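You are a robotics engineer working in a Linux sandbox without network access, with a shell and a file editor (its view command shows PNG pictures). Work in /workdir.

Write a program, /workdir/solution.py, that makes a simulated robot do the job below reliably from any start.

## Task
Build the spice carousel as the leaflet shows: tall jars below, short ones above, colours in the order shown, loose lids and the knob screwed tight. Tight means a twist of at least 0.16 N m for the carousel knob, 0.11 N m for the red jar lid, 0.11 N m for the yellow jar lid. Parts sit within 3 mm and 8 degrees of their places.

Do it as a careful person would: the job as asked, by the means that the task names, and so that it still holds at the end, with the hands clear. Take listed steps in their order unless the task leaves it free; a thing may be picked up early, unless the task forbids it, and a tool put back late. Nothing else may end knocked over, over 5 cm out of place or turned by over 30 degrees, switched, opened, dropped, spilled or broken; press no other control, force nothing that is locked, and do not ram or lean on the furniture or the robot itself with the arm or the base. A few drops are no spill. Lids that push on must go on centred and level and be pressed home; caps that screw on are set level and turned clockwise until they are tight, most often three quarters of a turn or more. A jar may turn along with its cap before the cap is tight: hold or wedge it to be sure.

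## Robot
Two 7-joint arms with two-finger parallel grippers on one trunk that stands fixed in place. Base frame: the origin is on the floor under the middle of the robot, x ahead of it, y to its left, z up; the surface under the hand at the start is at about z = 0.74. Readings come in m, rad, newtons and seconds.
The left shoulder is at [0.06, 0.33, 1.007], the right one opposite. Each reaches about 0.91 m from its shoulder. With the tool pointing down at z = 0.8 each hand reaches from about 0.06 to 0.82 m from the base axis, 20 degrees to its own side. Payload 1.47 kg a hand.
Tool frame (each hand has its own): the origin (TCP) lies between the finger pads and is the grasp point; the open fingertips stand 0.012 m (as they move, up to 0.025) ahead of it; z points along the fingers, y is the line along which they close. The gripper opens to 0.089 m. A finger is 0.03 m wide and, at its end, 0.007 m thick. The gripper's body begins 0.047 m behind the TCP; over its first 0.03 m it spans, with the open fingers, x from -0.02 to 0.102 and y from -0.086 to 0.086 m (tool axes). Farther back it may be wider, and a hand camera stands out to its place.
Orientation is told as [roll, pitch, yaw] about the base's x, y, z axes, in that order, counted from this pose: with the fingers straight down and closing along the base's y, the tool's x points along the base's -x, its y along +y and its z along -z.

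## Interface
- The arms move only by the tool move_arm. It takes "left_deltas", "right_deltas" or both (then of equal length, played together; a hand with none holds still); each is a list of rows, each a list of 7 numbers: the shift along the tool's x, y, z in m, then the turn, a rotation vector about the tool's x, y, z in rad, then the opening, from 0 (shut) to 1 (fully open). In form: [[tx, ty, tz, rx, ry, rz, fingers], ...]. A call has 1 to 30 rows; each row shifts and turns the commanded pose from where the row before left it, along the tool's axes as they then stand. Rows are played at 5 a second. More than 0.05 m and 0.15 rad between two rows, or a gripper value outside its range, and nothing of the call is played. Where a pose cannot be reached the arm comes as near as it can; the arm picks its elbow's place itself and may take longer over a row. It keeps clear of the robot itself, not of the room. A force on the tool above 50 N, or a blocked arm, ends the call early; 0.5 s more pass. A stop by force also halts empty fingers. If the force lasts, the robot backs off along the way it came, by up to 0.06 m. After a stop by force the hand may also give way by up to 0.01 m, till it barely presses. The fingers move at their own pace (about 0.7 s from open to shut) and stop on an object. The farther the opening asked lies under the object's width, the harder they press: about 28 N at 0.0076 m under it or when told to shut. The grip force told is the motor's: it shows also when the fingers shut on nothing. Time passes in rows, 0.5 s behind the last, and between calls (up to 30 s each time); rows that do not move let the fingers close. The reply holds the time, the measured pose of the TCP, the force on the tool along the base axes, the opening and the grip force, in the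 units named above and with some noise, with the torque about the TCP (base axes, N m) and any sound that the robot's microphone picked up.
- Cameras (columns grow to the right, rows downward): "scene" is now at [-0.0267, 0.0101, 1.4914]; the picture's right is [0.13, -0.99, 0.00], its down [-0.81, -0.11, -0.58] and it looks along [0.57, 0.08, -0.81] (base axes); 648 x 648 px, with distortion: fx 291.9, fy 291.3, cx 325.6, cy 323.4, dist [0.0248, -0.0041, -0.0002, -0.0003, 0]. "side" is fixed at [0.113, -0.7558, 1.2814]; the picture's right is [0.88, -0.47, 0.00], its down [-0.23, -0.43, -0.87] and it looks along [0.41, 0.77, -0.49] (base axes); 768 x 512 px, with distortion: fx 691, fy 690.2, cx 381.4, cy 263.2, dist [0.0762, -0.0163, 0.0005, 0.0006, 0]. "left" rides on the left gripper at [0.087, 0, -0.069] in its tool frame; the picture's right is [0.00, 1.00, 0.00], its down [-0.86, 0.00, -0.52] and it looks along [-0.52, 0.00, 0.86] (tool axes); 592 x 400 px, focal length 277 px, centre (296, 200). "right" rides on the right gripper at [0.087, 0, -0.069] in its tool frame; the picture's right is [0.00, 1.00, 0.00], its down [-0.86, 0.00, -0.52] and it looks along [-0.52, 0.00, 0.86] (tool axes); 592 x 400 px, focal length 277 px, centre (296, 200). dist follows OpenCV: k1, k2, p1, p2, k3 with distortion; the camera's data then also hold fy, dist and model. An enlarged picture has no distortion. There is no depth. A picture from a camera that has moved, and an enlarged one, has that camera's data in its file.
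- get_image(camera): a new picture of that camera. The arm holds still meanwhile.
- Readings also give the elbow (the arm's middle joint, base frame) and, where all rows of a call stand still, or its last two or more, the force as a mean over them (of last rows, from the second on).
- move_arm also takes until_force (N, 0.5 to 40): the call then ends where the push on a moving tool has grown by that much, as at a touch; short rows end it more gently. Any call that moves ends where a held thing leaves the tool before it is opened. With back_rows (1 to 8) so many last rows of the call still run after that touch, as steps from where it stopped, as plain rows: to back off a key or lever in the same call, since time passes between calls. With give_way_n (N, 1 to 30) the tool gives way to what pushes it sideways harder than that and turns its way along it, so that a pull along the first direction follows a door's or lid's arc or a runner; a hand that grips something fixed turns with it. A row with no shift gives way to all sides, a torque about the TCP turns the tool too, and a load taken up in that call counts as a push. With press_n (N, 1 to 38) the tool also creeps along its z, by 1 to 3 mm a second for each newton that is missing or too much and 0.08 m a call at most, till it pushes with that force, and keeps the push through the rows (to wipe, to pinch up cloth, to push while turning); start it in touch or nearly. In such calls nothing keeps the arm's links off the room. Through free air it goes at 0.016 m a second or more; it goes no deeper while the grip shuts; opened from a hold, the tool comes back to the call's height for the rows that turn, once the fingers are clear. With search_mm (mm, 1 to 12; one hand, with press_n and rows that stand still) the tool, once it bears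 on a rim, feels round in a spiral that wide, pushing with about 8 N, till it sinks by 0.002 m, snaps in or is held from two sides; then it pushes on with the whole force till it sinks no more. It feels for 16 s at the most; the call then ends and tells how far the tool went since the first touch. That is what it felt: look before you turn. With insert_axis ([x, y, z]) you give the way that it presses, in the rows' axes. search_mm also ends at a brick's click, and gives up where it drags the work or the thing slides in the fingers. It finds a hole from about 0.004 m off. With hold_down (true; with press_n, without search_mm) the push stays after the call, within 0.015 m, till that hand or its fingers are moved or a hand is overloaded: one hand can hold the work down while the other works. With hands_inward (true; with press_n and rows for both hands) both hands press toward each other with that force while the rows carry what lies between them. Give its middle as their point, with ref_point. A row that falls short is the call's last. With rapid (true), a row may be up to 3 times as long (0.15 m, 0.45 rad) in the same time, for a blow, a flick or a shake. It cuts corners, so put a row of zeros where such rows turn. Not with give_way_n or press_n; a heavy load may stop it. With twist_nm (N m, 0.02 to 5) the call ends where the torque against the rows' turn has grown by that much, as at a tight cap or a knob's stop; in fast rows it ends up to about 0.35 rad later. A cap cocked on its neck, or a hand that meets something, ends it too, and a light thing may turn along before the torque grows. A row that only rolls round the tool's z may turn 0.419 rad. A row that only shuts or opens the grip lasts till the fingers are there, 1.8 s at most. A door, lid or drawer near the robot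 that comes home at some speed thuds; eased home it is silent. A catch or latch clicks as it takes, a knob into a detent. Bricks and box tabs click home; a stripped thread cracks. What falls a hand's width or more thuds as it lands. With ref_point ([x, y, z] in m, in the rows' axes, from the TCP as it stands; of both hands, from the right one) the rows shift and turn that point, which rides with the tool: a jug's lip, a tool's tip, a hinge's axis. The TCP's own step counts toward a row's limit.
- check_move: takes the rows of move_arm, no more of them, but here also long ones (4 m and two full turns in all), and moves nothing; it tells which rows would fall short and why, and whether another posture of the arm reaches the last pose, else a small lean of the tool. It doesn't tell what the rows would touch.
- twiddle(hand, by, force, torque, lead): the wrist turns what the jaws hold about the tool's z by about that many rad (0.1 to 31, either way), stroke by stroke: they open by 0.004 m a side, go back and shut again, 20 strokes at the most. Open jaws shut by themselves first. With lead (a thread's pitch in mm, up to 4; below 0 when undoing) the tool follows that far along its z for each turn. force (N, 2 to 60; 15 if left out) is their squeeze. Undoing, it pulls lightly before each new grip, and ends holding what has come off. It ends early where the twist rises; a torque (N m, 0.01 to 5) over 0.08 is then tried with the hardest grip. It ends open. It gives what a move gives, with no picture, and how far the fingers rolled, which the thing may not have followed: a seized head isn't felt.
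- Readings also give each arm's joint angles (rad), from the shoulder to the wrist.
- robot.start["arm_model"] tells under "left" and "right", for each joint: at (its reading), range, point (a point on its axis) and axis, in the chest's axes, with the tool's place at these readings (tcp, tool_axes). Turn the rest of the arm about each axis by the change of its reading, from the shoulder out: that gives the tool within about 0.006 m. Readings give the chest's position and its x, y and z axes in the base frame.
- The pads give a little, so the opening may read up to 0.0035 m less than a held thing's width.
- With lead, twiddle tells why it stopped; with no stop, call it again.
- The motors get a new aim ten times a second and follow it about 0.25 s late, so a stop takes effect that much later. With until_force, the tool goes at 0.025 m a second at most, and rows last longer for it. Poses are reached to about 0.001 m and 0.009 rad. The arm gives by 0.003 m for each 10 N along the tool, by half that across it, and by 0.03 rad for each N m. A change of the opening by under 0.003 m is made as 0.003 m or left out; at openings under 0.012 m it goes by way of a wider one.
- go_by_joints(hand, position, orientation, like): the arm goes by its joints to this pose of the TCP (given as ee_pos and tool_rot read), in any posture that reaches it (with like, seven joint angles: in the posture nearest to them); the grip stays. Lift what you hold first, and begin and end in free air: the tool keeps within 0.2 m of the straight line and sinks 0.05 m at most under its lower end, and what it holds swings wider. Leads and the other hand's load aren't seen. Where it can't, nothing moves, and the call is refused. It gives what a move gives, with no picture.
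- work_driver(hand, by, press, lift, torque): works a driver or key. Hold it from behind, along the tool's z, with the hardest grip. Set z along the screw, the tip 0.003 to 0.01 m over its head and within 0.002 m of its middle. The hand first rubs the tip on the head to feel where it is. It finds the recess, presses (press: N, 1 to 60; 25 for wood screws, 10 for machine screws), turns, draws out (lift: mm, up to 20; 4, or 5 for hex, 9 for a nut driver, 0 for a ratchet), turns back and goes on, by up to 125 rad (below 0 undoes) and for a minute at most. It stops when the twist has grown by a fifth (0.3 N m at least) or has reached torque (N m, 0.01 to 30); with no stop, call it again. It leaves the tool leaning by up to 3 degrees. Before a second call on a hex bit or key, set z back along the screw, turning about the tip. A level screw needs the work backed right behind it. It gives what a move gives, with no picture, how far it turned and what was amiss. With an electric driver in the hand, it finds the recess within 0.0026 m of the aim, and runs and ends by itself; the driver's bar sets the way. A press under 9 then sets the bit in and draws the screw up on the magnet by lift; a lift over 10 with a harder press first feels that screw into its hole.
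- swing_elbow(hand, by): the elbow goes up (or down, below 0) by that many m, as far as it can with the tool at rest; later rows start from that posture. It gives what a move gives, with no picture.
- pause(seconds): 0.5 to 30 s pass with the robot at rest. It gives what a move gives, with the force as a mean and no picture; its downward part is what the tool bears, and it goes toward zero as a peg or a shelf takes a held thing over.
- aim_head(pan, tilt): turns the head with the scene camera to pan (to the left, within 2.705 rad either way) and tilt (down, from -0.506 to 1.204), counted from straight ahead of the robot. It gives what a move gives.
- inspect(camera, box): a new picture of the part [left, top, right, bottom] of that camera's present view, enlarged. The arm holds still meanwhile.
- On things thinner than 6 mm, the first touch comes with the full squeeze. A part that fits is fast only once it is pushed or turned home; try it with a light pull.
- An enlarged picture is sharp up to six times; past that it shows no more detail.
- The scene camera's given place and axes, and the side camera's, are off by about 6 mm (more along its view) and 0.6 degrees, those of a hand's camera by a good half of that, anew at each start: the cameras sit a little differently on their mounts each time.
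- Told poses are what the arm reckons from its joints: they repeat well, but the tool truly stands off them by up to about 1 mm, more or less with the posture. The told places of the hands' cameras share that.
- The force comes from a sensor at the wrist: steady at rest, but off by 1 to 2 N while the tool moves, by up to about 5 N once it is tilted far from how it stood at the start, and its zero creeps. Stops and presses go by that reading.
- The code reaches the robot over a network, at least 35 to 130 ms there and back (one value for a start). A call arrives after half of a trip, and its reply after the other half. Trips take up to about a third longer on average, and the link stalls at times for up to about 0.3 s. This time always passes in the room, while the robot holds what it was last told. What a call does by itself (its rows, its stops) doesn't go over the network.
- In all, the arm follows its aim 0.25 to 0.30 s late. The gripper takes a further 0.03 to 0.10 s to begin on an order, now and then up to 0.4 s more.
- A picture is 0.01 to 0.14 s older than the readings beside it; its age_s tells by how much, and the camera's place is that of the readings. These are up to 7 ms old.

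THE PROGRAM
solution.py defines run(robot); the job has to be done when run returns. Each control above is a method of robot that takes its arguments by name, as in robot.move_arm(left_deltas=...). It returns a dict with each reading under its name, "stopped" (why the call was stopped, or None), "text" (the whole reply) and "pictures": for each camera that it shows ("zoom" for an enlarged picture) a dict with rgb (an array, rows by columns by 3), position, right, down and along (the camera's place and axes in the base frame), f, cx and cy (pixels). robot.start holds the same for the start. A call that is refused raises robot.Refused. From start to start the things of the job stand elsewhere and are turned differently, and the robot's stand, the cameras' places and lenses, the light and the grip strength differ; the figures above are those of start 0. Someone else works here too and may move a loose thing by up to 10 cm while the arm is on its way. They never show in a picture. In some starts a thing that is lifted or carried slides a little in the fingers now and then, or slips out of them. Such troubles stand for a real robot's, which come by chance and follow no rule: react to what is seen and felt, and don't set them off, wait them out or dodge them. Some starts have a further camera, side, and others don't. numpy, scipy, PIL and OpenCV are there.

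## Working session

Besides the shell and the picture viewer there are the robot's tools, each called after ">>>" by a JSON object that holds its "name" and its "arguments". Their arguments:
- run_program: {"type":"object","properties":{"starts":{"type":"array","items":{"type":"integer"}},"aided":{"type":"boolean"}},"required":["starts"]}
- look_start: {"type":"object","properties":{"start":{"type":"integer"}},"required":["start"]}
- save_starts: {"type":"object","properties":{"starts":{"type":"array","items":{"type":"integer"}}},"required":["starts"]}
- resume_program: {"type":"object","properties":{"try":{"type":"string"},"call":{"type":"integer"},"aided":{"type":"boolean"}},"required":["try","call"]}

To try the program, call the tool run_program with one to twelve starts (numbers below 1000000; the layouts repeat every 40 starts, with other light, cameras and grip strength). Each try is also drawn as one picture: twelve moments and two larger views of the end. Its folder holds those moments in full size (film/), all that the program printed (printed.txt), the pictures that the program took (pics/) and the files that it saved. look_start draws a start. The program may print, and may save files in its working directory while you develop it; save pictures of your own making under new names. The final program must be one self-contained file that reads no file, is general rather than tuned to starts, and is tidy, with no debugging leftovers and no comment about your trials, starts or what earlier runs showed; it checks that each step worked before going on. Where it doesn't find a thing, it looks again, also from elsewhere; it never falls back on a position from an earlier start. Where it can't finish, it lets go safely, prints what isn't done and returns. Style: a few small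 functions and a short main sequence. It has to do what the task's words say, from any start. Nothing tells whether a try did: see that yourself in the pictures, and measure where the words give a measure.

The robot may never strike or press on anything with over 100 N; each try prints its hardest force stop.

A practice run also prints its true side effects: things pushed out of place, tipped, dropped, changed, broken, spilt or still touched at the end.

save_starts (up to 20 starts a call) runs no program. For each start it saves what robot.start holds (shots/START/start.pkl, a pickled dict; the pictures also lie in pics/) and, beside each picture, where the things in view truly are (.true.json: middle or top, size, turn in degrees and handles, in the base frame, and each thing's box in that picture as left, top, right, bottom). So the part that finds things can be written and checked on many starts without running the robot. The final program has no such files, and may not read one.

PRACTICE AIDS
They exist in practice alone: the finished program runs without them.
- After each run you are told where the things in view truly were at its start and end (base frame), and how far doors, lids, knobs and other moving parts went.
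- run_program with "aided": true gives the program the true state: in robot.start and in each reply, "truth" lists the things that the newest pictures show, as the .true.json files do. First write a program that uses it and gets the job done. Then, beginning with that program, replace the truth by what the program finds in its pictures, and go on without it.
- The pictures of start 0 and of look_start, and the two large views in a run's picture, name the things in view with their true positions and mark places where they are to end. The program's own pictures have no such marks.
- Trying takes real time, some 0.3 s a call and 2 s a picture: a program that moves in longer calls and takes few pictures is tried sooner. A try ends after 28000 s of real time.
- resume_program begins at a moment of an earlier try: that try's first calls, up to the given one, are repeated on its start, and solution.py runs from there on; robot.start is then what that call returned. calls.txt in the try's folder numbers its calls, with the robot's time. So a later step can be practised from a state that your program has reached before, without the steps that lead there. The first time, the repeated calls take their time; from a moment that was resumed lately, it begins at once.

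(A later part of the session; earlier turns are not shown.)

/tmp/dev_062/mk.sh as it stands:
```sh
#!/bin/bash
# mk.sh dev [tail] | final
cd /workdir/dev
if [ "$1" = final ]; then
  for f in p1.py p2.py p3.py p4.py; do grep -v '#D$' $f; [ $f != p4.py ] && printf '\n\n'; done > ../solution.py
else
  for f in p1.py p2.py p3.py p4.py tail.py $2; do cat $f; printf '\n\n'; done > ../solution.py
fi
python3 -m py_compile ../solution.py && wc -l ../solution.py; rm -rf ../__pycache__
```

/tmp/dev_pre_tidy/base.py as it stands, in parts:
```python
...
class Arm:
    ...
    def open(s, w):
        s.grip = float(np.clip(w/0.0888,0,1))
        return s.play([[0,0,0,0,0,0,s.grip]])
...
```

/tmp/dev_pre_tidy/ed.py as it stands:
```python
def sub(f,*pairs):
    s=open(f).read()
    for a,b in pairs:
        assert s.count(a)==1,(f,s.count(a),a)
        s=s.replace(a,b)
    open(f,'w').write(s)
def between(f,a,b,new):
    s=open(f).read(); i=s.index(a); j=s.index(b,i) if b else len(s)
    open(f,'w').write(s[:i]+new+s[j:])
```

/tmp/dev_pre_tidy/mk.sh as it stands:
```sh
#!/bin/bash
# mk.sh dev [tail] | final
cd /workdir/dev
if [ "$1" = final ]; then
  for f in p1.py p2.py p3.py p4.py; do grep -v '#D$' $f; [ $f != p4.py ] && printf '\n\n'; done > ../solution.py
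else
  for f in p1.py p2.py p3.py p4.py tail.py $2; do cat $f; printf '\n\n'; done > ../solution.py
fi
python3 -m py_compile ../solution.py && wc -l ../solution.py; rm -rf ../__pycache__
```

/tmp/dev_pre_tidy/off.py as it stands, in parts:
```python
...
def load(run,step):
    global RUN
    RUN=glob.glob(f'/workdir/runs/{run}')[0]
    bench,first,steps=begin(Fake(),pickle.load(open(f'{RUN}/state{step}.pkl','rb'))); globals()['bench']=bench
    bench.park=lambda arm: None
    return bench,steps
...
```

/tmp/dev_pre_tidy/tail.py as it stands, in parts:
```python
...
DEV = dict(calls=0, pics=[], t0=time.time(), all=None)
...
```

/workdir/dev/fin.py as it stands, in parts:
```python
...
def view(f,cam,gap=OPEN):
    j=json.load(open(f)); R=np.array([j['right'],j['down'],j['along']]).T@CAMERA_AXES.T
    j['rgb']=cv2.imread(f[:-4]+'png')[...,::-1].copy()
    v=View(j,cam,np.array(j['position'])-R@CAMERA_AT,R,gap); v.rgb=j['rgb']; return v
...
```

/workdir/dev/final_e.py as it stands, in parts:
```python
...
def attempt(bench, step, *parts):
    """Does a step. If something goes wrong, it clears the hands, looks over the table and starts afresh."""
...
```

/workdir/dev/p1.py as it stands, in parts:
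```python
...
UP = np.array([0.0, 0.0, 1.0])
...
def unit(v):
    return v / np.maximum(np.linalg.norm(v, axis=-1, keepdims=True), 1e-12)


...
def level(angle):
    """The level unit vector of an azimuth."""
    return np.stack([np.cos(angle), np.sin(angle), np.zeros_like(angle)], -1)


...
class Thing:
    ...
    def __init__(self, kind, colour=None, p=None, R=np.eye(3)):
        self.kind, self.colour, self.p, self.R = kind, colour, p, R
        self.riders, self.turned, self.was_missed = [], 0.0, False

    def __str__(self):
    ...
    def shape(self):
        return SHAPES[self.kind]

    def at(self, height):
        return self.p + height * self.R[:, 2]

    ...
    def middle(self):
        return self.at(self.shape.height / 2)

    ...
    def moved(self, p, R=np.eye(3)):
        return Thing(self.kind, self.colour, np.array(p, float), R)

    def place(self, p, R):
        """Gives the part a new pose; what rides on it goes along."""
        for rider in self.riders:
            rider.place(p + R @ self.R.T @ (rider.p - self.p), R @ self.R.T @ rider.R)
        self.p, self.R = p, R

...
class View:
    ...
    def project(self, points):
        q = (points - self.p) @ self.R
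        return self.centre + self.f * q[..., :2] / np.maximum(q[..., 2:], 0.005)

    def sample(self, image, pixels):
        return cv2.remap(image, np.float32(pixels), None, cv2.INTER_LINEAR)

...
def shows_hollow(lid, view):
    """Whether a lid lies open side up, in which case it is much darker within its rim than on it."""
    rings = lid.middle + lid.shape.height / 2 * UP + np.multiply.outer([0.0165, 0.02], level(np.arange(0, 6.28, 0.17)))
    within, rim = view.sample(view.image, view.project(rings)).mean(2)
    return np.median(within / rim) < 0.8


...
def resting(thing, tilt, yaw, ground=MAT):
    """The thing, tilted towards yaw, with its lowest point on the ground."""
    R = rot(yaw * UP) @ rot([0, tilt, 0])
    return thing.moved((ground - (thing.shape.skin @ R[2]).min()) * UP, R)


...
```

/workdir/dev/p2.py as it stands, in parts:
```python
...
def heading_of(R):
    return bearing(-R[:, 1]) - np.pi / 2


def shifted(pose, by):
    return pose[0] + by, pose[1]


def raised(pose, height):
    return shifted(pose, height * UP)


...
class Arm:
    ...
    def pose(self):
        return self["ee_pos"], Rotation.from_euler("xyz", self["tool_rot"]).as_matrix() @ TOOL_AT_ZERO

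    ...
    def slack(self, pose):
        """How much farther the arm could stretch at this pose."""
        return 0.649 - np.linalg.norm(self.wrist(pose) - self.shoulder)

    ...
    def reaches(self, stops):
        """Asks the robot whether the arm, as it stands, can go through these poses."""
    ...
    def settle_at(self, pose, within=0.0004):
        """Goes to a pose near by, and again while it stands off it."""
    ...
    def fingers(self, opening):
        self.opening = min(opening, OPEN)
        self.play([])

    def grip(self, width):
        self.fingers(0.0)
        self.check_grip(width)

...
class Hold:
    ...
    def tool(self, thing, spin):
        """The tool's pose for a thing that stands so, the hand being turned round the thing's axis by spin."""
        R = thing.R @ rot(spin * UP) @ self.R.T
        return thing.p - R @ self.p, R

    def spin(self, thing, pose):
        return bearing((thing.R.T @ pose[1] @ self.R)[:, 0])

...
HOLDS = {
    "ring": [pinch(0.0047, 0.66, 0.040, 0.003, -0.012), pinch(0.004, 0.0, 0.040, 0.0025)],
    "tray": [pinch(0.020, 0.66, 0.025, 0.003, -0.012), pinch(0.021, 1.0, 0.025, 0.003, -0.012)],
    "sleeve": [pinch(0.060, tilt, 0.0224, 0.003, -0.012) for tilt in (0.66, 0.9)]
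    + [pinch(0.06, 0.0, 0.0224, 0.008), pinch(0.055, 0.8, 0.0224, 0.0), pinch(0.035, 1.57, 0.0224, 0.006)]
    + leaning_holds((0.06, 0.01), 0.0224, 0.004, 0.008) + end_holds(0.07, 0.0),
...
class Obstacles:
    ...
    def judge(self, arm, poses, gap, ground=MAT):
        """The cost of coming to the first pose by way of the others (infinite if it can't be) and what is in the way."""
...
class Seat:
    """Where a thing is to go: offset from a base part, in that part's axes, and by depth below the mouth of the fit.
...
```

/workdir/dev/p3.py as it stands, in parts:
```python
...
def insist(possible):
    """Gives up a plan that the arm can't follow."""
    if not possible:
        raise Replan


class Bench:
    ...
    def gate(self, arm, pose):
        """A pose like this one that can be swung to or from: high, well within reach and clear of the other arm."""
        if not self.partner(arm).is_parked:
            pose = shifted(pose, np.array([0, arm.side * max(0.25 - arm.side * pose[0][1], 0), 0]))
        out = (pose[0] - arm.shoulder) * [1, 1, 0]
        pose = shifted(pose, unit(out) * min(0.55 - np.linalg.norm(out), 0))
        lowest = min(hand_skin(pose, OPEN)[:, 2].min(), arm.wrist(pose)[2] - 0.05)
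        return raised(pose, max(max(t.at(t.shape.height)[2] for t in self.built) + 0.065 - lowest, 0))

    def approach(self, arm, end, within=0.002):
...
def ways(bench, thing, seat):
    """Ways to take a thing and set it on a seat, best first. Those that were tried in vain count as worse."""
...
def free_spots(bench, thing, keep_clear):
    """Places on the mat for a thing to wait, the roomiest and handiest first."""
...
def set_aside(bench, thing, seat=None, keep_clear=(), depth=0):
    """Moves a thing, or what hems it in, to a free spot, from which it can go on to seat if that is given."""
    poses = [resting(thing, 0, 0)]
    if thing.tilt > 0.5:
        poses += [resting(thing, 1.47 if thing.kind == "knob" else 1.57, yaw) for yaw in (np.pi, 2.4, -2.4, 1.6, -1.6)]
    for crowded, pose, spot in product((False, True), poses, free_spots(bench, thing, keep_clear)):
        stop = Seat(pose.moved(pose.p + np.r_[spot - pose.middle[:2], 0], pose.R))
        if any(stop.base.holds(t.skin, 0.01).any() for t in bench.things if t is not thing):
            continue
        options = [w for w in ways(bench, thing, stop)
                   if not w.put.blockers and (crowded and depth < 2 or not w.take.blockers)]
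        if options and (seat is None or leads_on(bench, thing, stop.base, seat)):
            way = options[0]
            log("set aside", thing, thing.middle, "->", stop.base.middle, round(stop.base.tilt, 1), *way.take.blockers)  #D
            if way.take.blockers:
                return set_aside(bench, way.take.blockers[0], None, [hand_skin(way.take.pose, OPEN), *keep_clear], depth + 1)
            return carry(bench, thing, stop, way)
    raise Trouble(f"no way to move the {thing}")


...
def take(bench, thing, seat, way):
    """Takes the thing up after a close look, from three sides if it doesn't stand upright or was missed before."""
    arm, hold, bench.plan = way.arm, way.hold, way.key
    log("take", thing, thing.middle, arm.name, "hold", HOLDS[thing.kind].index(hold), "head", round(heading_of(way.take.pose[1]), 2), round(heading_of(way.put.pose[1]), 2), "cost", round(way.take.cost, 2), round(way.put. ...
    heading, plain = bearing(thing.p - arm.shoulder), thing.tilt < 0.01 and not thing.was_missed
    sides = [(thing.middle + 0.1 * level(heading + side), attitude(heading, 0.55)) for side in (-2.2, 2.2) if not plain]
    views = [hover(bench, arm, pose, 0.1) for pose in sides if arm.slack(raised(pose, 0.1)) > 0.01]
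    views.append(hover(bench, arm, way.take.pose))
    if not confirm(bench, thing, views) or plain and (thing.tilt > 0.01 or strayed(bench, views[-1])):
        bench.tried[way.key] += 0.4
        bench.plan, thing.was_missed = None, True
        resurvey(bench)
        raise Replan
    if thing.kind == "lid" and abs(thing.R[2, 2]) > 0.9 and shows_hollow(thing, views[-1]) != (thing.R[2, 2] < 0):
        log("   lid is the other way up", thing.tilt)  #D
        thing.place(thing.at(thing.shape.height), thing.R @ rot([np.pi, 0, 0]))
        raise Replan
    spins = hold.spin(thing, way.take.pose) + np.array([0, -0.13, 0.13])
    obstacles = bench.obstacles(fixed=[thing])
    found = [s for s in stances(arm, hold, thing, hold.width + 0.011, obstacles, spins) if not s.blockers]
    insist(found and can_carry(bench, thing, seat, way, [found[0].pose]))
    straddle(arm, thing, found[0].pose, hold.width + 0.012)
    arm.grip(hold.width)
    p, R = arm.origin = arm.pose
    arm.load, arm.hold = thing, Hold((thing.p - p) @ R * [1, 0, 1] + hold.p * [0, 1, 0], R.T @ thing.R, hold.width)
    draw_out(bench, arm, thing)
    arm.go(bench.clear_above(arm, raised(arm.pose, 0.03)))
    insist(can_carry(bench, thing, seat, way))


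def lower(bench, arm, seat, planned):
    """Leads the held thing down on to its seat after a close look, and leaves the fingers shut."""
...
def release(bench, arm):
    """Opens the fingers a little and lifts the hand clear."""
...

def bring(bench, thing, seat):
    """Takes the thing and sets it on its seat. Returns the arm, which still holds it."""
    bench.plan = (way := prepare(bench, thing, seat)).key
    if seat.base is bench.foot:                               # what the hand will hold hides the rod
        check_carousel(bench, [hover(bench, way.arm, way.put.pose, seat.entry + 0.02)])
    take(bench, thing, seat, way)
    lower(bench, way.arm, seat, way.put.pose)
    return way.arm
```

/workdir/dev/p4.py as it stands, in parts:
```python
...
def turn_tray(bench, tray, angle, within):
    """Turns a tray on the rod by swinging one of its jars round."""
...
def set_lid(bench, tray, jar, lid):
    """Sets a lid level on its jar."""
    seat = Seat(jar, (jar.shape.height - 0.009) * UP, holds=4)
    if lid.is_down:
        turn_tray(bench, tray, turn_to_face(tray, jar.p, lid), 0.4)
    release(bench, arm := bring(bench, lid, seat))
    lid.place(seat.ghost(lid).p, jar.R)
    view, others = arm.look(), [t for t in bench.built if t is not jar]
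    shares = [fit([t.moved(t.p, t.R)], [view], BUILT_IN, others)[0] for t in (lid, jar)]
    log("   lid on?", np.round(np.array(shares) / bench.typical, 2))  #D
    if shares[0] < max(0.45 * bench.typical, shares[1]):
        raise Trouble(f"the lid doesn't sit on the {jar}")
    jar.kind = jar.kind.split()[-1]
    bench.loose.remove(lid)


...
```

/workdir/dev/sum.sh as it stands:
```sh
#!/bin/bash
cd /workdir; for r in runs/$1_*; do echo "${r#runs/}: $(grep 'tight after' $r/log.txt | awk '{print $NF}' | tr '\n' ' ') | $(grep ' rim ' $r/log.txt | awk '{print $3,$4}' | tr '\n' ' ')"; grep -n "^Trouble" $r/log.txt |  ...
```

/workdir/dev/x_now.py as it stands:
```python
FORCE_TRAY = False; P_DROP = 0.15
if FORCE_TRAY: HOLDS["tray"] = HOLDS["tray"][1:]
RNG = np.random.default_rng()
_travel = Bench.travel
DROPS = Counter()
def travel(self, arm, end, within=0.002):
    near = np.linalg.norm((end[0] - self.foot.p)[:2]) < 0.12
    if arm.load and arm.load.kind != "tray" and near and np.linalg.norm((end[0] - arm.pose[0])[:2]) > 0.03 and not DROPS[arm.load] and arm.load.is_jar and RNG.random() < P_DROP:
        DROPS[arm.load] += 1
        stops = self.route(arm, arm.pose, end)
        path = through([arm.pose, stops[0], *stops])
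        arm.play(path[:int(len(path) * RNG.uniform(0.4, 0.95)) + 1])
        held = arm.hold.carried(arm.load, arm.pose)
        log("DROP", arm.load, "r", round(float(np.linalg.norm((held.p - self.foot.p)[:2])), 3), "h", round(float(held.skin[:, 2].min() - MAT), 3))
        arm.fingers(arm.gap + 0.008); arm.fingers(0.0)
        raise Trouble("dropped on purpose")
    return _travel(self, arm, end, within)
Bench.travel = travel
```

```bash
cd /workdir/runs; for s in 212 204; do echo "#### $s"; grep -v "stroke\|refit\|costs" 075_start$s/log.txt | sed 's/np.float64//g' | cut -c1-150 | head -64; done
```

```text
#### 212
[26/13] set aside yellow lid [0.4669 0.0674 0.753 ] -> [0.5    0.06   0.7675] 1.6
[26/13] take yellow lid [0.4669 0.0674 0.753 ] left hold 7 head 0.26 -2.4 cost 0.03 0.6
[41/16]    hollow? yellow lid 1.0 3.13
[52/17]    in hand 1.05 [-0.   0.2 -1.3] 0.0429
[57/17]    lowered False [0.2797 0.2589 0.0358] [1.  1.5 2.7]
[61/18]    confirm yellow lid 1.05 [ 0.8 -0.4 -2.9] 1.59 yellow
[61/18] set aside yellow lid [0.501  0.0599 0.7646] -> [0.48   0.08   0.7675] 1.6
[61/18] take yellow lid [0.501  0.0599 0.7646] left hold 8 head 0.74 0.0 cost 0.47 0.33
[85/22]    in hand 0.97 [-3.6 -0.4  0.6] 0.042
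[90/22]    lowered False [ 0.2249 -0.6592 -1.3116] [0.5 0.4 0.2]
[94/23]    confirm yellow lid 0.48 [ 35.4   0.1 -13.1] 0.0 yellow
Trouble: the yellow lid didn't stay where it was put
[99/23] resurvey
[123/35]    confirm yellow lid 0.28 [ 9.7 -1.   2.2] 1.295 white
[123/35] FLIPPED yellow lid True
[123/35] set aside red lid [ 0.4719 -0.2648  0.7508] -> [ 0.58   -0.16    0.7675] 1.6
[123/35] take red lid [ 0.4719 -0.2648  0.7508] right hold 8 head 0.0 0.0 cost 0.0 0.93
[138/38]    confirm red lid 1.19 [ 0.8 -1.  -1.7] 3.105 None
[138/38]    hollow? red lid 0.99 3.11
[150/39]    in hand 0.86 [ 0.1  0.5 -1.2] 0.0425
[155/39]    lowered False [ 0.3281  0.1915 -1.1819] [0.1 0.3 0.4]
[159/40]    confirm red lid 1.13 [-1.  -1.2 -2.2] 1.574 red
[159/40] set aside red lid [ 0.5794 -0.1609  0.7641] -> [0.58  0.02  0.753] 0.0 yellow short jar
[159/40] set aside yellow short jar [ 0.4888 -0.1502  0.773 ] -> [0.58  0.02  0.773] 0.0
[159/40] take yellow short jar [ 0.4888 -0.1502  0.773 ] right hold 0 head 0.52 0.79 cost 0.0 0.0
   ! 160 right ['(row 6: the arm is stretched; short by 0.033 m and 0.0 rad)']
   ! 161 right ['(row 1: the arm is stretched; short by 0.021 m and 0.0 rad)']
   ! 162 right ['(row 1: the arm is stretched; short by 0.019 m and 0.0 rad)']
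   ! 163 right ['(row 1: the arm is stretched; short by 0.019 m and 0.0 rad)']
Trouble: the right arm falls short
   ! 165 right ['(row 1: the arm is stretched; short by 0.018 m and 0.0 rad)']
   ! 167 right ['(row 3: the arm is stretched; short by 0.014 m and 0.0 rad)']
   ! 168 right ['(row 1: the arm is stretched; short by 0.028 m and 0.0 rad)']
   ! 169 right ['(row 1: the arm is stretched; short by 0.025 m and 0.0 rad)']
   ! 170 right ['(row 1: the arm is stretched; short by 0.022 m and 0.0 rad)']
Trouble: the right arm falls short
   ! 172 right ['(row 1: the arm is stretched; short by 0.021 m and 0.0 rad)']
   ! 174 right ['(row 3: the arm is stretched; short by 0.013 m and 0.0 rad)']
[175/40] resurvey
[199/52]    confirm red lid 0.97 [ 5.2 -0.4 -0.4] 1.533 red
[199/52] set aside red lid [ 0.5846 -0.1613  0.7636] -> [0.58  0.02  0.753] 0.0 blue short jar
[199/52] set aside blue short jar [ 0.5952 -0.2332  0.773 ] -> [0.58  0.02  0.773] 0.0
[199/52] take blue short jar [ 0.5952 -0.2332  0.773 ] right hold 0 head -0.0 0.52 cost 0.0 0.0
[215/54]    in hand 1.09 [-0.4  0.6 -3.1] 0.042
[218/54]    lowered False [-0.   0.5 -2.9] [-0.5 -0.4  1.7]
[222/55]    confirm blue short jar 0.87 [0.  0.4 2.9] 0.0 blue
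[222/55] set aside red lid [ 0.5846 -0.1613  0.7636] -> [0.56  0.2   0.753] 0.0
[222/55] take red lid [ 0.5846 -0.1613  0.7636] right hold 6 head -0.04 -4.45 cost 0.6 0.07
[234/57]    swing refused right [ 0.5857 -0.1683  1.0001] -0.04 [-0.5255 -0.     -0.8508]
[236/57]    swing refused right [ 0.5857 -0.1683  1.0001] -0.04 [-0.5255 -0.     -0.8508]
[252/59]    in hand 1.01 [-0.7  0.7 -4.7] 0.0425
[255/59]    lowered False [-0.4  0.7 -3.4] [-1.4 -1.5  4.5]
[259/60]    confirm red lid 0.93 [-0.2  0.5  3.4] 0.0 red
[259/60] FLIPPED red lid True
[259/60] set aside red lid [0.4844 0.2084 0.753 ] -> [ 0.58   -0.2     0.7675] 1.6 wood knob
[259/60] set aside wood knob [0.4824 0.1574 0.7596] -> [ 0.58   -0.18    0.7613] 1.5
[259/60] take wood knob [0.4824 0.1574 0.7596] right hold 4 head 0.16 0.0 cost 0.47 0.0
[274/63]    confirm wood knob 0.88 [-0.9  1.6 -1. ] 1.437 wood
[286/64]    in hand 1.08 [-1.3  0.5 -1.3] 0.0328
[291/64]    lowered False [ 0.1  0.5 -1.6] [ 0.   0.4 -0.5]
[295/65]    confirm wood knob 1.12 [-2.3 -2.6 -4.4] 1.454 wood
[295/65] set aside red lid [0.4844 0.2084 0.753 ] -> [0.46   0.1    0.7675] 1.6
[295/65] take red lid [0.4844 0.2084 0.753 ] left hold 8 head -3.93 0.0 cost 0.37 0.01
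[311/68]    hollow? red lid 1.07 3.06
#### 204
[26/13] set aside yellow lid [0.5996 0.0101 0.753 ] -> [ 0.6    -0.06    0.7675] 1.6
[26/13] take yellow lid [0.5996 0.0101 0.753 ] right hold 8 head -0.26 -0.74 cost 0.03 0.38
[38/15]    swung right [ 0.5  0.   0.3  2.2 -1.3  0.9  1.9] [0.9 0.1 0.  2.3 0.  0.3 0.8] [0. 0. 0.]
[41/16]    hollow? yellow lid 0.99 3.14
[53/17]    in hand 0.91 [-0.1  1.3 -0.9] 0.0428
[58/17]    lowered False [ 0.274  -0.3768 -0.2813] [-0.8  0.   1. ]
[62/18] set aside yellow lid [ 0.5996 -0.0613  0.766 ] -> [0.56  0.06  0.753] 0.0
[62/18] take yellow lid [ 0.5996 -0.0613  0.766 ] right hold 6 head -0.73 0.26 cost 0.5 0.01
[89/22]    in hand 0.94 [-1.9 -0.1 -1.6] 0.0424
[94/22]    lowered False [0.4093 0.2478 0.02  ] [-0.9 -3.7  2.1]
[98/23] FLIPPED yellow lid True
[98/23] set aside red lid [ 0.5112 -0.1859  0.753 ] -> [0.6    0.     0.7675] 1.6
[98/23] take red lid [ 0.5112 -0.1859  0.753 ] right hold 8 head -0.26 -0.74 cost 0.01 0.54
[110/25]    swung right [-0.3 -0.5  0.7  2.6 -1.2  0.3  1.8] [ 0.7 -0.2  0.   2.7  0.  -0.   0.6] [0. 0. 0.]
[113/26]    hollow? red lid 1.01 3.08
[125/27]    in hand 1.02 [-0.3  0.1 -0.8] 0.0432
[127/27]    lowered False [-0.0706 -0.0326 -0.1695] [-1.3  0.4  2.4]
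[131/28]    confirm red lid 1.08 [-1.4  0.4 -1.6] 1.584 None
[131/28] set aside red lid [0.5985 0.0003 0.7657] -> [0.54  0.18  0.753] 0.0
[131/28] take red lid [0.5985 0.0003 0.7657] right hold 6 head -3.93 1.05 cost 0.53 0.0
[146/31]    confirm red lid 1.12 [ 1.2497 -1.5784  0.8712] 1.588 red
[157/32]    in hand 0.97 [-0.2 -0.1 -9.6] 0.0412
[162/32]    lowered True [-0.3  0.4 -8.2] [-1.1 -2.2 -0.2]
[166/33]    confirm red lid 0.99 [ -0.4  -0.3 -23.2] 0.06 red
[166/33] FLIPPED red lid True
[166/33] set aside red lid [ 0.5298 -0.0243  0.753 ] -> [ 0.58   -0.02    0.7675] 1.6
[166/33] take red lid [ 0.5298 -0.0243  0.753 ] left hold 8 head -0.26 0.74 cost 0.01 0.07
[179/35]    swung left [ 0.1  0.3  1.   2.2  1.5 -0.8 -1.1] [ 0.8 -0.   0.   2.5  0.  -0.2  0.4] [-0. -0.  0.]
[182/36]    hollow? red lid 1.02 3.12
[196/37]    in hand 1.0 [-1.1 -1.1 -0.8] 0.0428
[201/37]    lowered False [ 0.6427 -0.685   0.6091] [0.5 0.1 2.5]
[205/38]    confirm red lid 1.08 [ 1.4 -3.2 -2.1] 1.582 None
[205/38] set aside red lid [ 0.582  -0.0239  0.7661] -> [ 0.6    -0.06    0.7675] 1.6
[205/38] take red lid [ 0.582  -0.0239  0.7661] left hold 8 head 0.71 0.74 cost 0.27 0.85
[230/42]    in hand 0.96 [-1.1 -1.7 -0.4] 0.0428
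[233/42]    lowered True [-0.2435 -0.0845 -0.7806] [0.9 0.  0.2]
[237/43] set aside red lid [ 0.6002 -0.0597  0.7663] -> [ 0.58   -0.02    0.7675] 1.6
[237/43] take red lid [ 0.6002 -0.0597  0.7663] left hold 8 head 0.76 0.74 cost 0.76 0.07
[264/47]    in hand 1.02 [-0.4 -0.5  0.5] 0.0428
[269/47]    lowered False [ 0.063  -0.3391 -0.5939] [0.6 0.9 0.3]
[273/48]    confirm red lid 1.04 [-3.2  1.2 -0.8] 1.582 None
[273/48] set aside red lid [ 0.5768 -0.0192  0.7662] -> [ 0.6    -0.06    0.7675] 1.6
[273/48] take red lid [ 0.5768 -0.0192  0.7662] left hold 8 head 0.74 0.74 cost 0.39 0.85
[296/52]    in hand 0.97 [-1.3 -2.  -0.5] 0.0424
[299/52]    lowered False [ 0.2064  0.6826 -0.5539] [0.3 1.1 0.3]
[303/53] set aside red lid [ 0.6011 -0.0584  0.7664] -> [ 0.52  -0.02   0.753] 0.0
[303/53] take red lid [ 0.6011 -0.0584  0.7664] left hold 6 head 0.75 -0.26 cost 0.78 0.01
[318/56] Replan
[318/56] set aside red lid [ 0.6017 -0.0578  0.767 ] -> [ 0.52  -0.02   0.753] 0.0 white sleeve
[318/56] set aside white sleeve [ 0.5557 -0.0841  0.781 ] -> [0.5   0.02  0.781] 0.0
[318/56] take white sleeve [ 0.5557 -0.0841  0.781 ] left hold 0 head -0.52 -0.52 cost 0.0 0.0
[331/58]    in hand 0.82 [-0.4 -0.2  1.4] 0.0216
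[336/58]    lowered False [ 0.5197 -0.9614 -0.0995] [-0.2  0.8  2.4]
[340/59] set aside red lid [ 0.6017 -0.0578  0.767 ] -> [ 0.52  -0.06   0.753] 0.0
[340/59] take red lid [ 0.6017 -0.0578  0.767 ] left hold 6 head -2.39 0.26 cost 0.12 0.04
[367/63]    in hand 0.97 [ 0.1 -0.3 -0.8] 0.0424
[372/63]    lowered False [0.3262 0.033  0.4366] [0.5 2.  3.7]
[376/64] FLIPPED red lid True
== 0 glide ring call 376 clock 530.1 real 319
[381/65] take white ring [0.5031 0.1251 0.75  ] left hold 0 head 0.0 -0.52 cost 0.01 0.53
[394/67]    in hand 1.0 [ 0.3 -0.3 -1.3] 0.0392
[399/67]    lowered False [-0.1042 -0.0921 -1.3988] [-0.2  0.9 -0.1]
== 1 lower tray call 403 clock 570.5 real 334
== 2 lower tray call 403 clock 570.5 real 334
```

```bash
cd /workdir/runs; grep -h "Trouble" 075_start*/log.txt | cut -c1-70 | sed 's/yellow/red/; s/0\.0[0-9]* m,/X m,/; s/left\|right/L/g' | sort | uniq -c | sort -rn; grep -h "hollow" 075_start*/log.txt | awk '{print $5}' | sort -n | tr '\n' ' '
```

```text
     26 Trouble: the hand met something on its way down to the red lid
      7 Trouble: no way to move the red lid
      6 Trouble: the red lid didn't stay where it was put
      4 Trouble: the L arm falls short
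      1 Trouble: the red lid doesn't go on to its seat
      1 Trouble: the L hand closed to X m, not on something 0.0430 m w
      1 Trouble: the L arm was stopped: stopped in row 11 (L hand): the 
      1 Trouble: the L arm was stopped: stopped in row 1 (L hand): the
0.33 0.33 0.35 0.36 0.37 0.37 0.37 0.37 0.37 0.38 0.38 0.38 0.39 0.4 0.4 0.4 0.4 0.41 0.41 0.41 0.41 0.42 0.42 0.42 0.42 0.42 0.42 0.42 0.42 0.43 0.43 0.43 0.43 0.43 0.43 0.43 0.43 0.44 0.44 0.44 0.44 0.44 0.44 0.45 0.45 0.45 0.45 0.45 0.46 0.46 0.46 0.46 0.46 0.46 0.46 0.47 0.47 0.47 0.47 0.48 0.49 0.49 0.5 0.5 0.5 0.5 0.5 0.51 0.52 0.52 0.52 0.52 0.52 0.53 0.54 0.54 0.54 0.55 0.55 0.55 0.56 0.56 0.56 0.56 0.56 0.57 0.58 0.58 0.58 0.59 0.6 0.6 0.6 0.61 0.61 0.62 0.62 0.62 0.63 0.63 0.63 0.63 0.63 0.63 0.68 0.68 0.72 0.79 0.8 0.93 0.97 0.98 0.98 0.99 0.99 0.99 0.99 0.99 0.99 0.99 1.0 1.0 1.0 1.0 1.0 1.01 1.01 1.01 1.01 1.01 1.01 1.01 1.01 1.02 1.02 1.02 1.06 1.07 1.07 
```

```bash
cd /workdir/runs; for s in 213 216; do echo "#### $s"; sed -n '/== 9 /,$p' 075_start$s/log.txt | grep -v "stroke\|refit\|costs\|swung" | sed 's/np.float64//g' | cut -c1-140 | head -62; done
```

```text
#### 213
== 9 yellow lid of the tall jar call 706 clock 1062.0 real 542
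[706/107] turn 0.921 by blue tall jar left 1
[720/109] turn 0.923 by green tall jar left 0
[737/111] turn 0.931 by yellow open tall jar left 0
[751/113] take yellow lid [ 0.5573 -0.0389  0.753 ] left hold 2 head -0.62 -0.56 cost 0.0 0.01
[756/114]    hollow? yellow lid 1.01 0.0
[764/115]    in hand 1.09 [-1.4  0.5 -3.5] 0.0429
[767/115]    lowered False [ 0.3  0.1 -2.4] [-1.2  0.1  3.2]
[771/116]    lid on? [1.26 0.71]
== 10 yellow lid of the tall jar call 771 clock 1156.5 real 582
[771/116] crew 1.34 right turn 0.05 hold 1 sweep 0.79
[778/117]    steady sees 0.75 [-7.4  0.1 -1.1] [-0.0094  0.0143]
[782/117]    steadied 0.0421 [ 0.3 -1.6  0.4] [ 0.7014 -0.0402  0.8197]
[828/118] tight after 6.34
== 11 red lid of the tall jar call 838 clock 1268.4 real 675
[838/119] take red lid [0.5793 0.2588 0.753 ] left hold 3 head -0.53 -0.84 cost 0.01 0.02
[842/120]    hollow? red lid 0.33 0.0
[842/120]    lid is the other way up 0.0
[842/120] Replan
[842/120] set aside red lid [0.5785 0.26   0.753 ] -> [0.54   0.08   0.7675] 1.6
[842/120] take red lid [0.5785 0.26   0.753 ] left hold 8 head 0.26 0.0 cost 0.01 0.26
[857/123]    confirm red lid 0.84 [-1.2 -1.6 -6.9] 3.063 None
[857/123]    hollow? red lid 1.02 3.06
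[857/123]    lid is the other way up 3.0625569438447573
[857/123] Replan
[857/123] take red lid [0.5774 0.2583 0.7461] left hold 2 head 0.39 -0.06 cost 0.04 0.21
[872/126]    hollow? red lid 0.68 0.1
[872/126]    lid is the other way up 0.09700227540096092
[872/126] Replan
[872/126] set aside red lid [0.5778 0.2585 0.7451] -> [0.56   0.22   0.7675] 1.6
[872/126] take red lid [0.5778 0.2585 0.7451] left hold 8 head 0.65 0.0 cost 0.05 0.0
[887/129]    confirm red lid 0.85 [ 1.2  0.1 -3.2] 2.985 red
[887/129]    hollow? red lid 0.58 2.99
Trouble: the hand met something on its way down to the red lid
[895/129] resurvey
[930/143]    confirm wood knob 1.02 [-5.6 -1.1 -0.3] 1.43 wood
[930/143]    confirm red lid 0.94 [ 0.6 -2.3  6.2] 2.882 red
[930/143] set aside red lid [0.5796 0.2563 0.7481] -> [0.54   0.08   0.7675] 1.6
[930/143] take red lid [0.5796 0.2563 0.7481] left hold 8 head -1.51 0.0 cost 0.15 0.26
[946/146]    confirm red lid 0.86 [ 0.8  3.6 -2.4] 2.956 None
[946/146]    hollow? red lid 0.6 2.96
Trouble: the hand met something on its way down to the red lid
[954/146] resurvey
[989/160]    confirm red lid 0.91 [-0.2 -2.5  2.2] 2.821 red
[989/160] set aside red lid [0.5802 0.2574 0.748 ] -> [0.56   0.22   0.7675] 1.6
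[989/160] take red lid [0.5802 0.2574 0.748 ] left hold 8 head -2.75 0.0 cost 0.45 0.0
[1005/163]    confirm red lid 0.98 [-2.8  0.8 -2. ] 2.978 None
[1005/163]    hollow? red lid 0.53 2.98
[1005/163] Replan
[1005/163] set aside red lid [0.5775 0.2582 0.7459] -> [0.54   0.08   0.7675] 1.6
[1005/163] take red lid [0.5775 0.2582 0.7459] right hold 8 head 0.11 -0.74 cost 0.07 0.08
[1021/166]    confirm red lid 1.03 [ 0.9 -1.1  5.5] 3.023 None
[1021/166]    hollow? red lid 0.38 3.02
[1033/167]    in hand 1.18 [ 1.6 -1.7 -0.3] 0.0421
[1035/167]    lowered False [-0.4199  0.3423  0.4204] [-1.7 -2.1  2.6]
[1039/168]    confirm red lid 0.85 [-20.5  17.8 -13.8] 1.321 white
Trouble: the red lid didn't stay where it was put
[1044/168] resurvey
[1079/182]    confirm red lid 0.47 [-8.9  4.6 -5.7] 1.58 red
[1079/182] turn 0.581 by yellow tall jar right 3
[1095/184] take red lid [0.5206 0.0987 0.753 ] right hold 2 head 1.05 0.82 cost 0.0 0.03
[1100/185]    hollow? red lid 0.46 0.0
#### 216
== 9 yellow lid of the tall jar call 947 clock 1437.7 real 666
[947/150] turn -1.057 by red open tall jar left 2
[963/152] turn -1.08 by yellow open tall jar left 2
[981/154] take yellow lid [0.4395 0.2195 0.753 ] left hold 0 head -0.12 -0.29 cost 0.0 0.03
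[986/155]    hollow? yellow lid 0.42 0.0
[986/155]    lid is the other way up 0.0
[986/155] Replan
[986/155] set aside yellow lid [0.4391 0.2197 0.753 ] -> [0.56   0.1    0.7675] 1.6
[986/155] take yellow lid [0.4391 0.2197 0.753 ] left hold 8 head -0.12 0.0 cost 0.0 0.56
[1001/158]    hollow? yellow lid 0.41 3.14
[1009/159]    in hand 0.97 [-0.6 -0.2 -0.2] 0.0415
[1011/159]    lowered False [ 0.5    -0.7143  0.2146] [ 0.1 -0.1  3. ]
[1015/160] set aside yellow lid [0.5601 0.0998 0.7663] -> [0.58   0.18   0.7675] 1.6
[1015/160] take yellow lid [0.5601 0.0998 0.7663] left hold 8 head -0.02 0.0 cost 0.68 0.47
   ! 1016 left ['(row 7: the arm is stretched; short by 0.031 m and 0.0 rad)']
   ! 1017 left ['(row 1: the arm is stretched; short by 0.027 m and 0.0 rad)']
   ! 1018 left ['(row 1: the arm is stretched; short by 0.024 m and 0.0 rad)']
   ! 1019 left ['(row 1: the arm is stretched; short by 0.019 m and 0.0 rad)']
Trouble: the left arm falls short
   ! 1021 left ['(row 1: the arm is stretched; short by 0.021 m and 0.0 rad)']
   ! 1023 left ['(row 3: the arm is stretched; short by 0.012 m and 0.0 rad)']
[1024/160] resurvey
[1059/174]    shows? red open tall jar 0.91 wood
[1059/174]    confirm wood knob 0.93 [-4.5  4.2 -0.1] 1.433 wood
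[1059/174] set aside yellow lid [0.5613 0.0994 0.767 ] -> [0.52  0.06  0.753] 0.0 white sleeve
[1059/174] set aside white sleeve [0.5007 0.1606 0.781 ] -> [ 0.48  -0.06   0.781] 0.0
[1059/174] take white sleeve [0.5007 0.1606 0.781 ] right hold 0 head 0.79 0.52 cost 0.0 0.0
[1074/176]    in hand 0.92 [0.3 0.3 0.1] 0.0225
[1079/176]    lowered False [0.3311 0.6215 0.2009] [0.2 0.9 3.2]
[1083/177] set aside yellow lid [0.5613 0.0994 0.767 ] -> [0.52  0.06  0.753] 0.0
[1083/177] take yellow lid [0.5613 0.0994 0.767 ] right hold 5 head -0.01 1.57 cost 0.09 0.03
[1098/180] Replan
[1098/180] set aside yellow lid [0.5622 0.0989 0.7668] -> [0.52  0.06  0.753] 0.0
[1098/180] take yellow lid [0.5622 0.0989 0.7668] left hold 6 head -0.02 -0.26 cost 0.7 0.0
[1111/182]    swing refused left [0.563  0.1076 1.0003] -0.02 [-0.5498 -0.0005 -0.8353]
[1113/182]    swing refused left [0.563  0.1076 1.0003] -0.02 [-0.5498 -0.0005 -0.8353]
[1129/184]    in hand 0.85 [ 1.7 -0.7 -8.5] 0.042
[1132/184]    lowered False [ 0.1  0.7 -8.1] [-1.   0.4  5. ]
[1136/185]    confirm yellow lid 0.83 [-0.2 -0.6 -3.2] 0.072 yellow
[1136/185] take yellow lid [0.5199 0.0599 0.7417] left hold 0 head -0.14 -0.3 cost 0.14 0.04
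[1151/188]    confirm yellow lid 0.81 [-2.6  1.3 11.3] 0.0 yellow
[1151/188]    hollow? yellow lid 0.4 0.0
[1151/188]    lid is the other way up 0.0
[1151/188] Replan
[1151/188] set aside yellow lid [0.5174 0.0612 0.753 ] -> [0.5    0.1    0.7675] 1.6
[1151/188] take yellow lid [0.5174 0.0612 0.753 ] left hold 8 head -0.37 0.0 cost 0.0 0.01
[1166/191]    hollow? yellow lid 0.41 3.13
[1179/192]    in hand 0.98 [-1.2 -0.1 -0.3] 0.0428
[1184/192]    lowered False [ 0.4985  0.1709 -0.7223] [ 1.2 -0.3  2.8]
[1188/193] set aside yellow lid [0.4998 0.0997 0.7661] -> [0.52  0.06  0.753] 0.0
[1188/193] take yellow lid [0.4998 0.0997 0.7661] left hold 6 head -3.15 -0.79 cost 0.54 0.0
[1216/197]    in hand 0.84 [ 0.4 -0.6 -3.3] 0.0428
[1219/197]    lowered False [ 0.   0.  -3.2] [-0.3  0.4  4.1]
[1223/198]    confirm yellow lid 1.02 [-1.   1.   3.2] 0.0 yellow
[1223/198] take yellow lid [0.519  0.0609 0.753 ] left hold 0 head -0.27 -0.3 cost 0.0 0.04
[1228/199]    hollow? yellow lid 1.01 0.0
[1236/200]    in hand 0.83 [-1.4  0.2 -1.2] 0.0428
[1241/200]    lowered False [-0.1137 -0.0403  0.8064] [0.1 0.  3.2]
[1245/201]    lid on? [1.01 0.6 ]
== 10 yellow lid of the tall jar call 1245 clock 1874.5 real 859
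[1245/201] crew 1.12 right turn 0.06 hold 0 sweep 1.05
[1245/201] turn 0.06 by yellow tall jar left 2
```

```bash
cd /workdir/dev; cp keep_e/p2.py keep_e/p3.py .; cat > e44.py <<'E'
from ed import *
sub('p1.py',('''        self.riders, self.turned, self.was_missed = [], 0.0, False
''','''        self.riders, self.turned, self.was_missed, self.is_upturned = [], 0.0, False, False
'''))
sub('p3.py',('''    spins = hold.spin(thing, way.take.pose) + np.array([0, -0.13, 0.13])
''','''    if thing.kind == "lid" and thing.tilt < 0.3 and shows_hollow(thing, views[-1]) != thing.is_upturned:
        log("   lid is the other way up")  #D
        bench.plan, thing.is_upturned = None, not thing.is_upturned
        raise Replan
    spins = hold.spin(thing, way.take.pose) + np.array([0, -0.13, 0.13])
'''),
('''        return raised(pose, max(max(t.at(t.shape.height)[2] for t in self.built) + 0.065 - lowest, 0))
''','''        pose = raised(pose, max(max(t.at(t.shape.height)[2] for t in self.built) + 0.065 - lowest, 0))
        return shifted(pose, unit(out) * 1.5 * min(arm.slack(pose) - 0.01, 0))
'''),
('''        stop = Seat(pose.moved(pose.p + np.r_[spot - pose.middle[:2], 0], pose.R))
''','''        stop = Seat(pose.centred_on(spot))
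'''),
('''def bring(bench, thing, seat):
''','''def ways_over(bench, lid):
    """Ways to stand a lid on its edge at a free spot, with the two poses of the hand that lay it down from there."""
    obstacles, second = bench.obstacles(without=[lid]), HOLDS["lid"][-2]
    for spot, heading in product(free_spots(bench, lid, ()), (0, 0.5, -0.5, 1.0, -1.0)):
        stages = [resting(lid, tilt, heading).centred_on(spot) for tilt in (np.pi / 2, -np.pi / 2, 0)]
        poses = [second.tool(stage, 0) for stage in stages[1:]]
        for way in ways(bench, lid, Seat(stages[0]))[:6]:
            cost = way.cost + sum(obstacles.judge(way.arm, [pose, raised(pose, 0.06)], 0.05)[0] for pose in poses)
            if way.hold is not second and cost < 1.5:
                yield cost, way, stages, poses


def turn_over(bench, lid):
    """Turns a lid the other way up in two quarter turns. In between it stands on its edge, within the open fingers."""
    if not (options := list(ways_over(bench, lid))):
        set_aside(bench, lid)
        raise Replan
    cost, way, (edge, regripped, flat), poses = min(options, key=lambda option: option[0])
    log("turn over", round(cost, 2), edge.middle, len(options))  #D
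    take(bench, lid, Seat(edge), way)
    lower(bench, arm := way.arm, Seat(edge), way.put.pose)
    insist(arm.reaches([poses[0], raised(poses[0], 0.05), raised(poses[1], 0.05), poses[1]]))
    arm.fingers(0.05)
    arm.settle_at(poses[0], 0.001)
    arm.grip(0.043)
    arm.hold, arm.origin, lid.is_upturned = HOLDS["lid"][-2], arm.pose, False
    lower(bench, arm, Seat(flat), poses[1])
    release(bench, arm)


def bring(bench, thing, seat):
'''))
sub('p1.py',('''    def place(self, p, R):
''','''    def centred_on(self, spot):
        return self.moved(self.p + np.r_[spot[:2] - self.middle[:2], 0], self.R)

    def place(self, p, R):
'''))
sub('p4.py',('''    if lid.is_down:
        turn_tray(''','''    if lid.is_upturned and lid.tilt < 0.3:
        turn_over(bench, lid)
    if lid.is_down:
        turn_tray('''))
E
python3 e44.py; cat > h5.py <<'E'
exec(open('off.py').read())
def log(*a): pass
import time
for run in sorted(os.path.basename(d) for d in glob.glob('/workdir/runs/065_start*'))[:8]:
  for step,k in ((9,None),(22,0)):
    bench,steps=load(run,step)
    lid=[t for t in bench.loose if t.kind=='lid' and (t.colour=='yellow')==(k is None)][0]
    t0=time.time(); o=sorted(ways_over(bench,lid),key=lambda o:o[0])
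    print(run,step,lid.middle,len(o),round(time.time()-t0,1),[(round(c,2),w.arm.name,s[0].middle[:2].round(2).tolist(),round(heading_of(p[0][1]),1)) for c,w,s,p in o[:1]])
E
python3 h5.py | sed 's/np.float64//g'
```

```text
065_start149 9 [ 0.4815 -0.02    0.753 ] 57 22.8 [((0.47), 'left', [0.48, 0.1], (0.0))]
065_start149 22 [ 0.4826 -0.127   0.753 ] 54 18.1 [((0.42), 'right', [0.48, -0.18], (0.0))]
065_start150 9 [0.514  0.0011 0.753 ] 48 20.6 [((0.43), 'left', [0.5, 0.26], (0.0))]
065_start150 22 [ 0.4837 -0.0671  0.753 ] 88 17.5 [((0.42), 'right', [0.52, -0.2], (0.5))]
065_start151 9 [ 0.4581 -0.0393  0.753 ] 66 23.7 [((0.51), 'left', [0.54, 0.26], (0.0))]
065_start151 22 [ 0.4596 -0.1552  0.753 ] 45 17.7 [((0.4), 'right', [0.5, -0.22], (0.0))]
065_start152 9 [ 0.4862 -0.1332  0.753 ] 69 27.9 [((0.54), 'left', [0.46, 0.1], (0.0))]
065_start152 22 [ 0.4901 -0.2135  0.753 ] 45 15.1 [((0.41), 'right', [0.5, -0.26], (0.0))]
065_start153 9 [ 0.3848 -0.2761  0.753 ] 37 21.7 [((0.56), 'left', [0.5, 0.26], (-0.5))]
065_start153 22 [ 0.3675 -0.3454  0.753 ] 84 11.0 [((0.37), 'right', [0.46, -0.22], (0.0))]
065_start154 9 [0.5374 0.0486 0.753 ] 66 20.5 [((0.43), 'left', [0.54, 0.2], (-0.5))]
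065_start154 22 [ 0.5656 -0.069   0.753 ] 74 14.6 [((0.49), 'right', [0.54, -0.18], (0.5))]
065_start155 9 [ 0.5016 -0.2416  0.753 ] 96 14.3 [((0.47), 'left', [0.48, 0.18], (-0.5))]
065_start155 22 [ 0.4904 -0.3692  0.753 ] 81 8.6 [((0.4), 'right', [0.54, -0.24], (0.0))]
065_start156 9 [ 0.573  -0.1277  0.753 ] 0 24.0 []
065_start156 22 [ 0.6503 -0.382   0.753 ] 93 7.7 [((0.49), 'right', [0.48, -0.26], (0.0))]
```

```bash
cd /workdir/dev; sed -i 's/if not (options := list(ways_over(bench, lid))):/if not (options := list(islice(ways_over(bench, lid), 15))):/' p3.py; cat > x_flip.py <<'E'
_survey, _hollow = survey, shows_hollow
def shows_hollow(lid, view):
    rings = lid.middle + lid.shape.height / 2 * UP + np.multiply.outer([0.0165, 0.02], level(np.arange(0, 6.28, 0.17)))
    within, rim = view.sample(view.image, view.project(rings)).mean(2)
    log("   hollow?", lid, round(float(np.median(within / rim)), 2), round(lid.tilt, 2))
    return lid.is_upturned if DEV.get('pretend') else _hollow(lid, view)
def survey(bench):
    _survey(bench)
    for pretend in (True, False)[:ROUNDS]:
        DEV['pretend'] = pretend
        for lid in [t for t in bench.loose if t.kind == "lid"]:
            lid.is_upturned = pretend
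            def stand(bench):
                if lid.is_upturned and lid.tilt < 0.3:
                    turn_over(bench, lid)
                if not pretend or lid.tilt > 0.3:
                    set_aside(bench, lid)
            log("FLIPPED", lid, attempt(bench, stand))
    DEV['pretend'] = False
E
(cat x_flip.py; echo "ROUNDS, STOP_AT = 2, 0") > x_now.py; ./mk.sh dev x_now.py
```

```text
1949 ../solution.py
```

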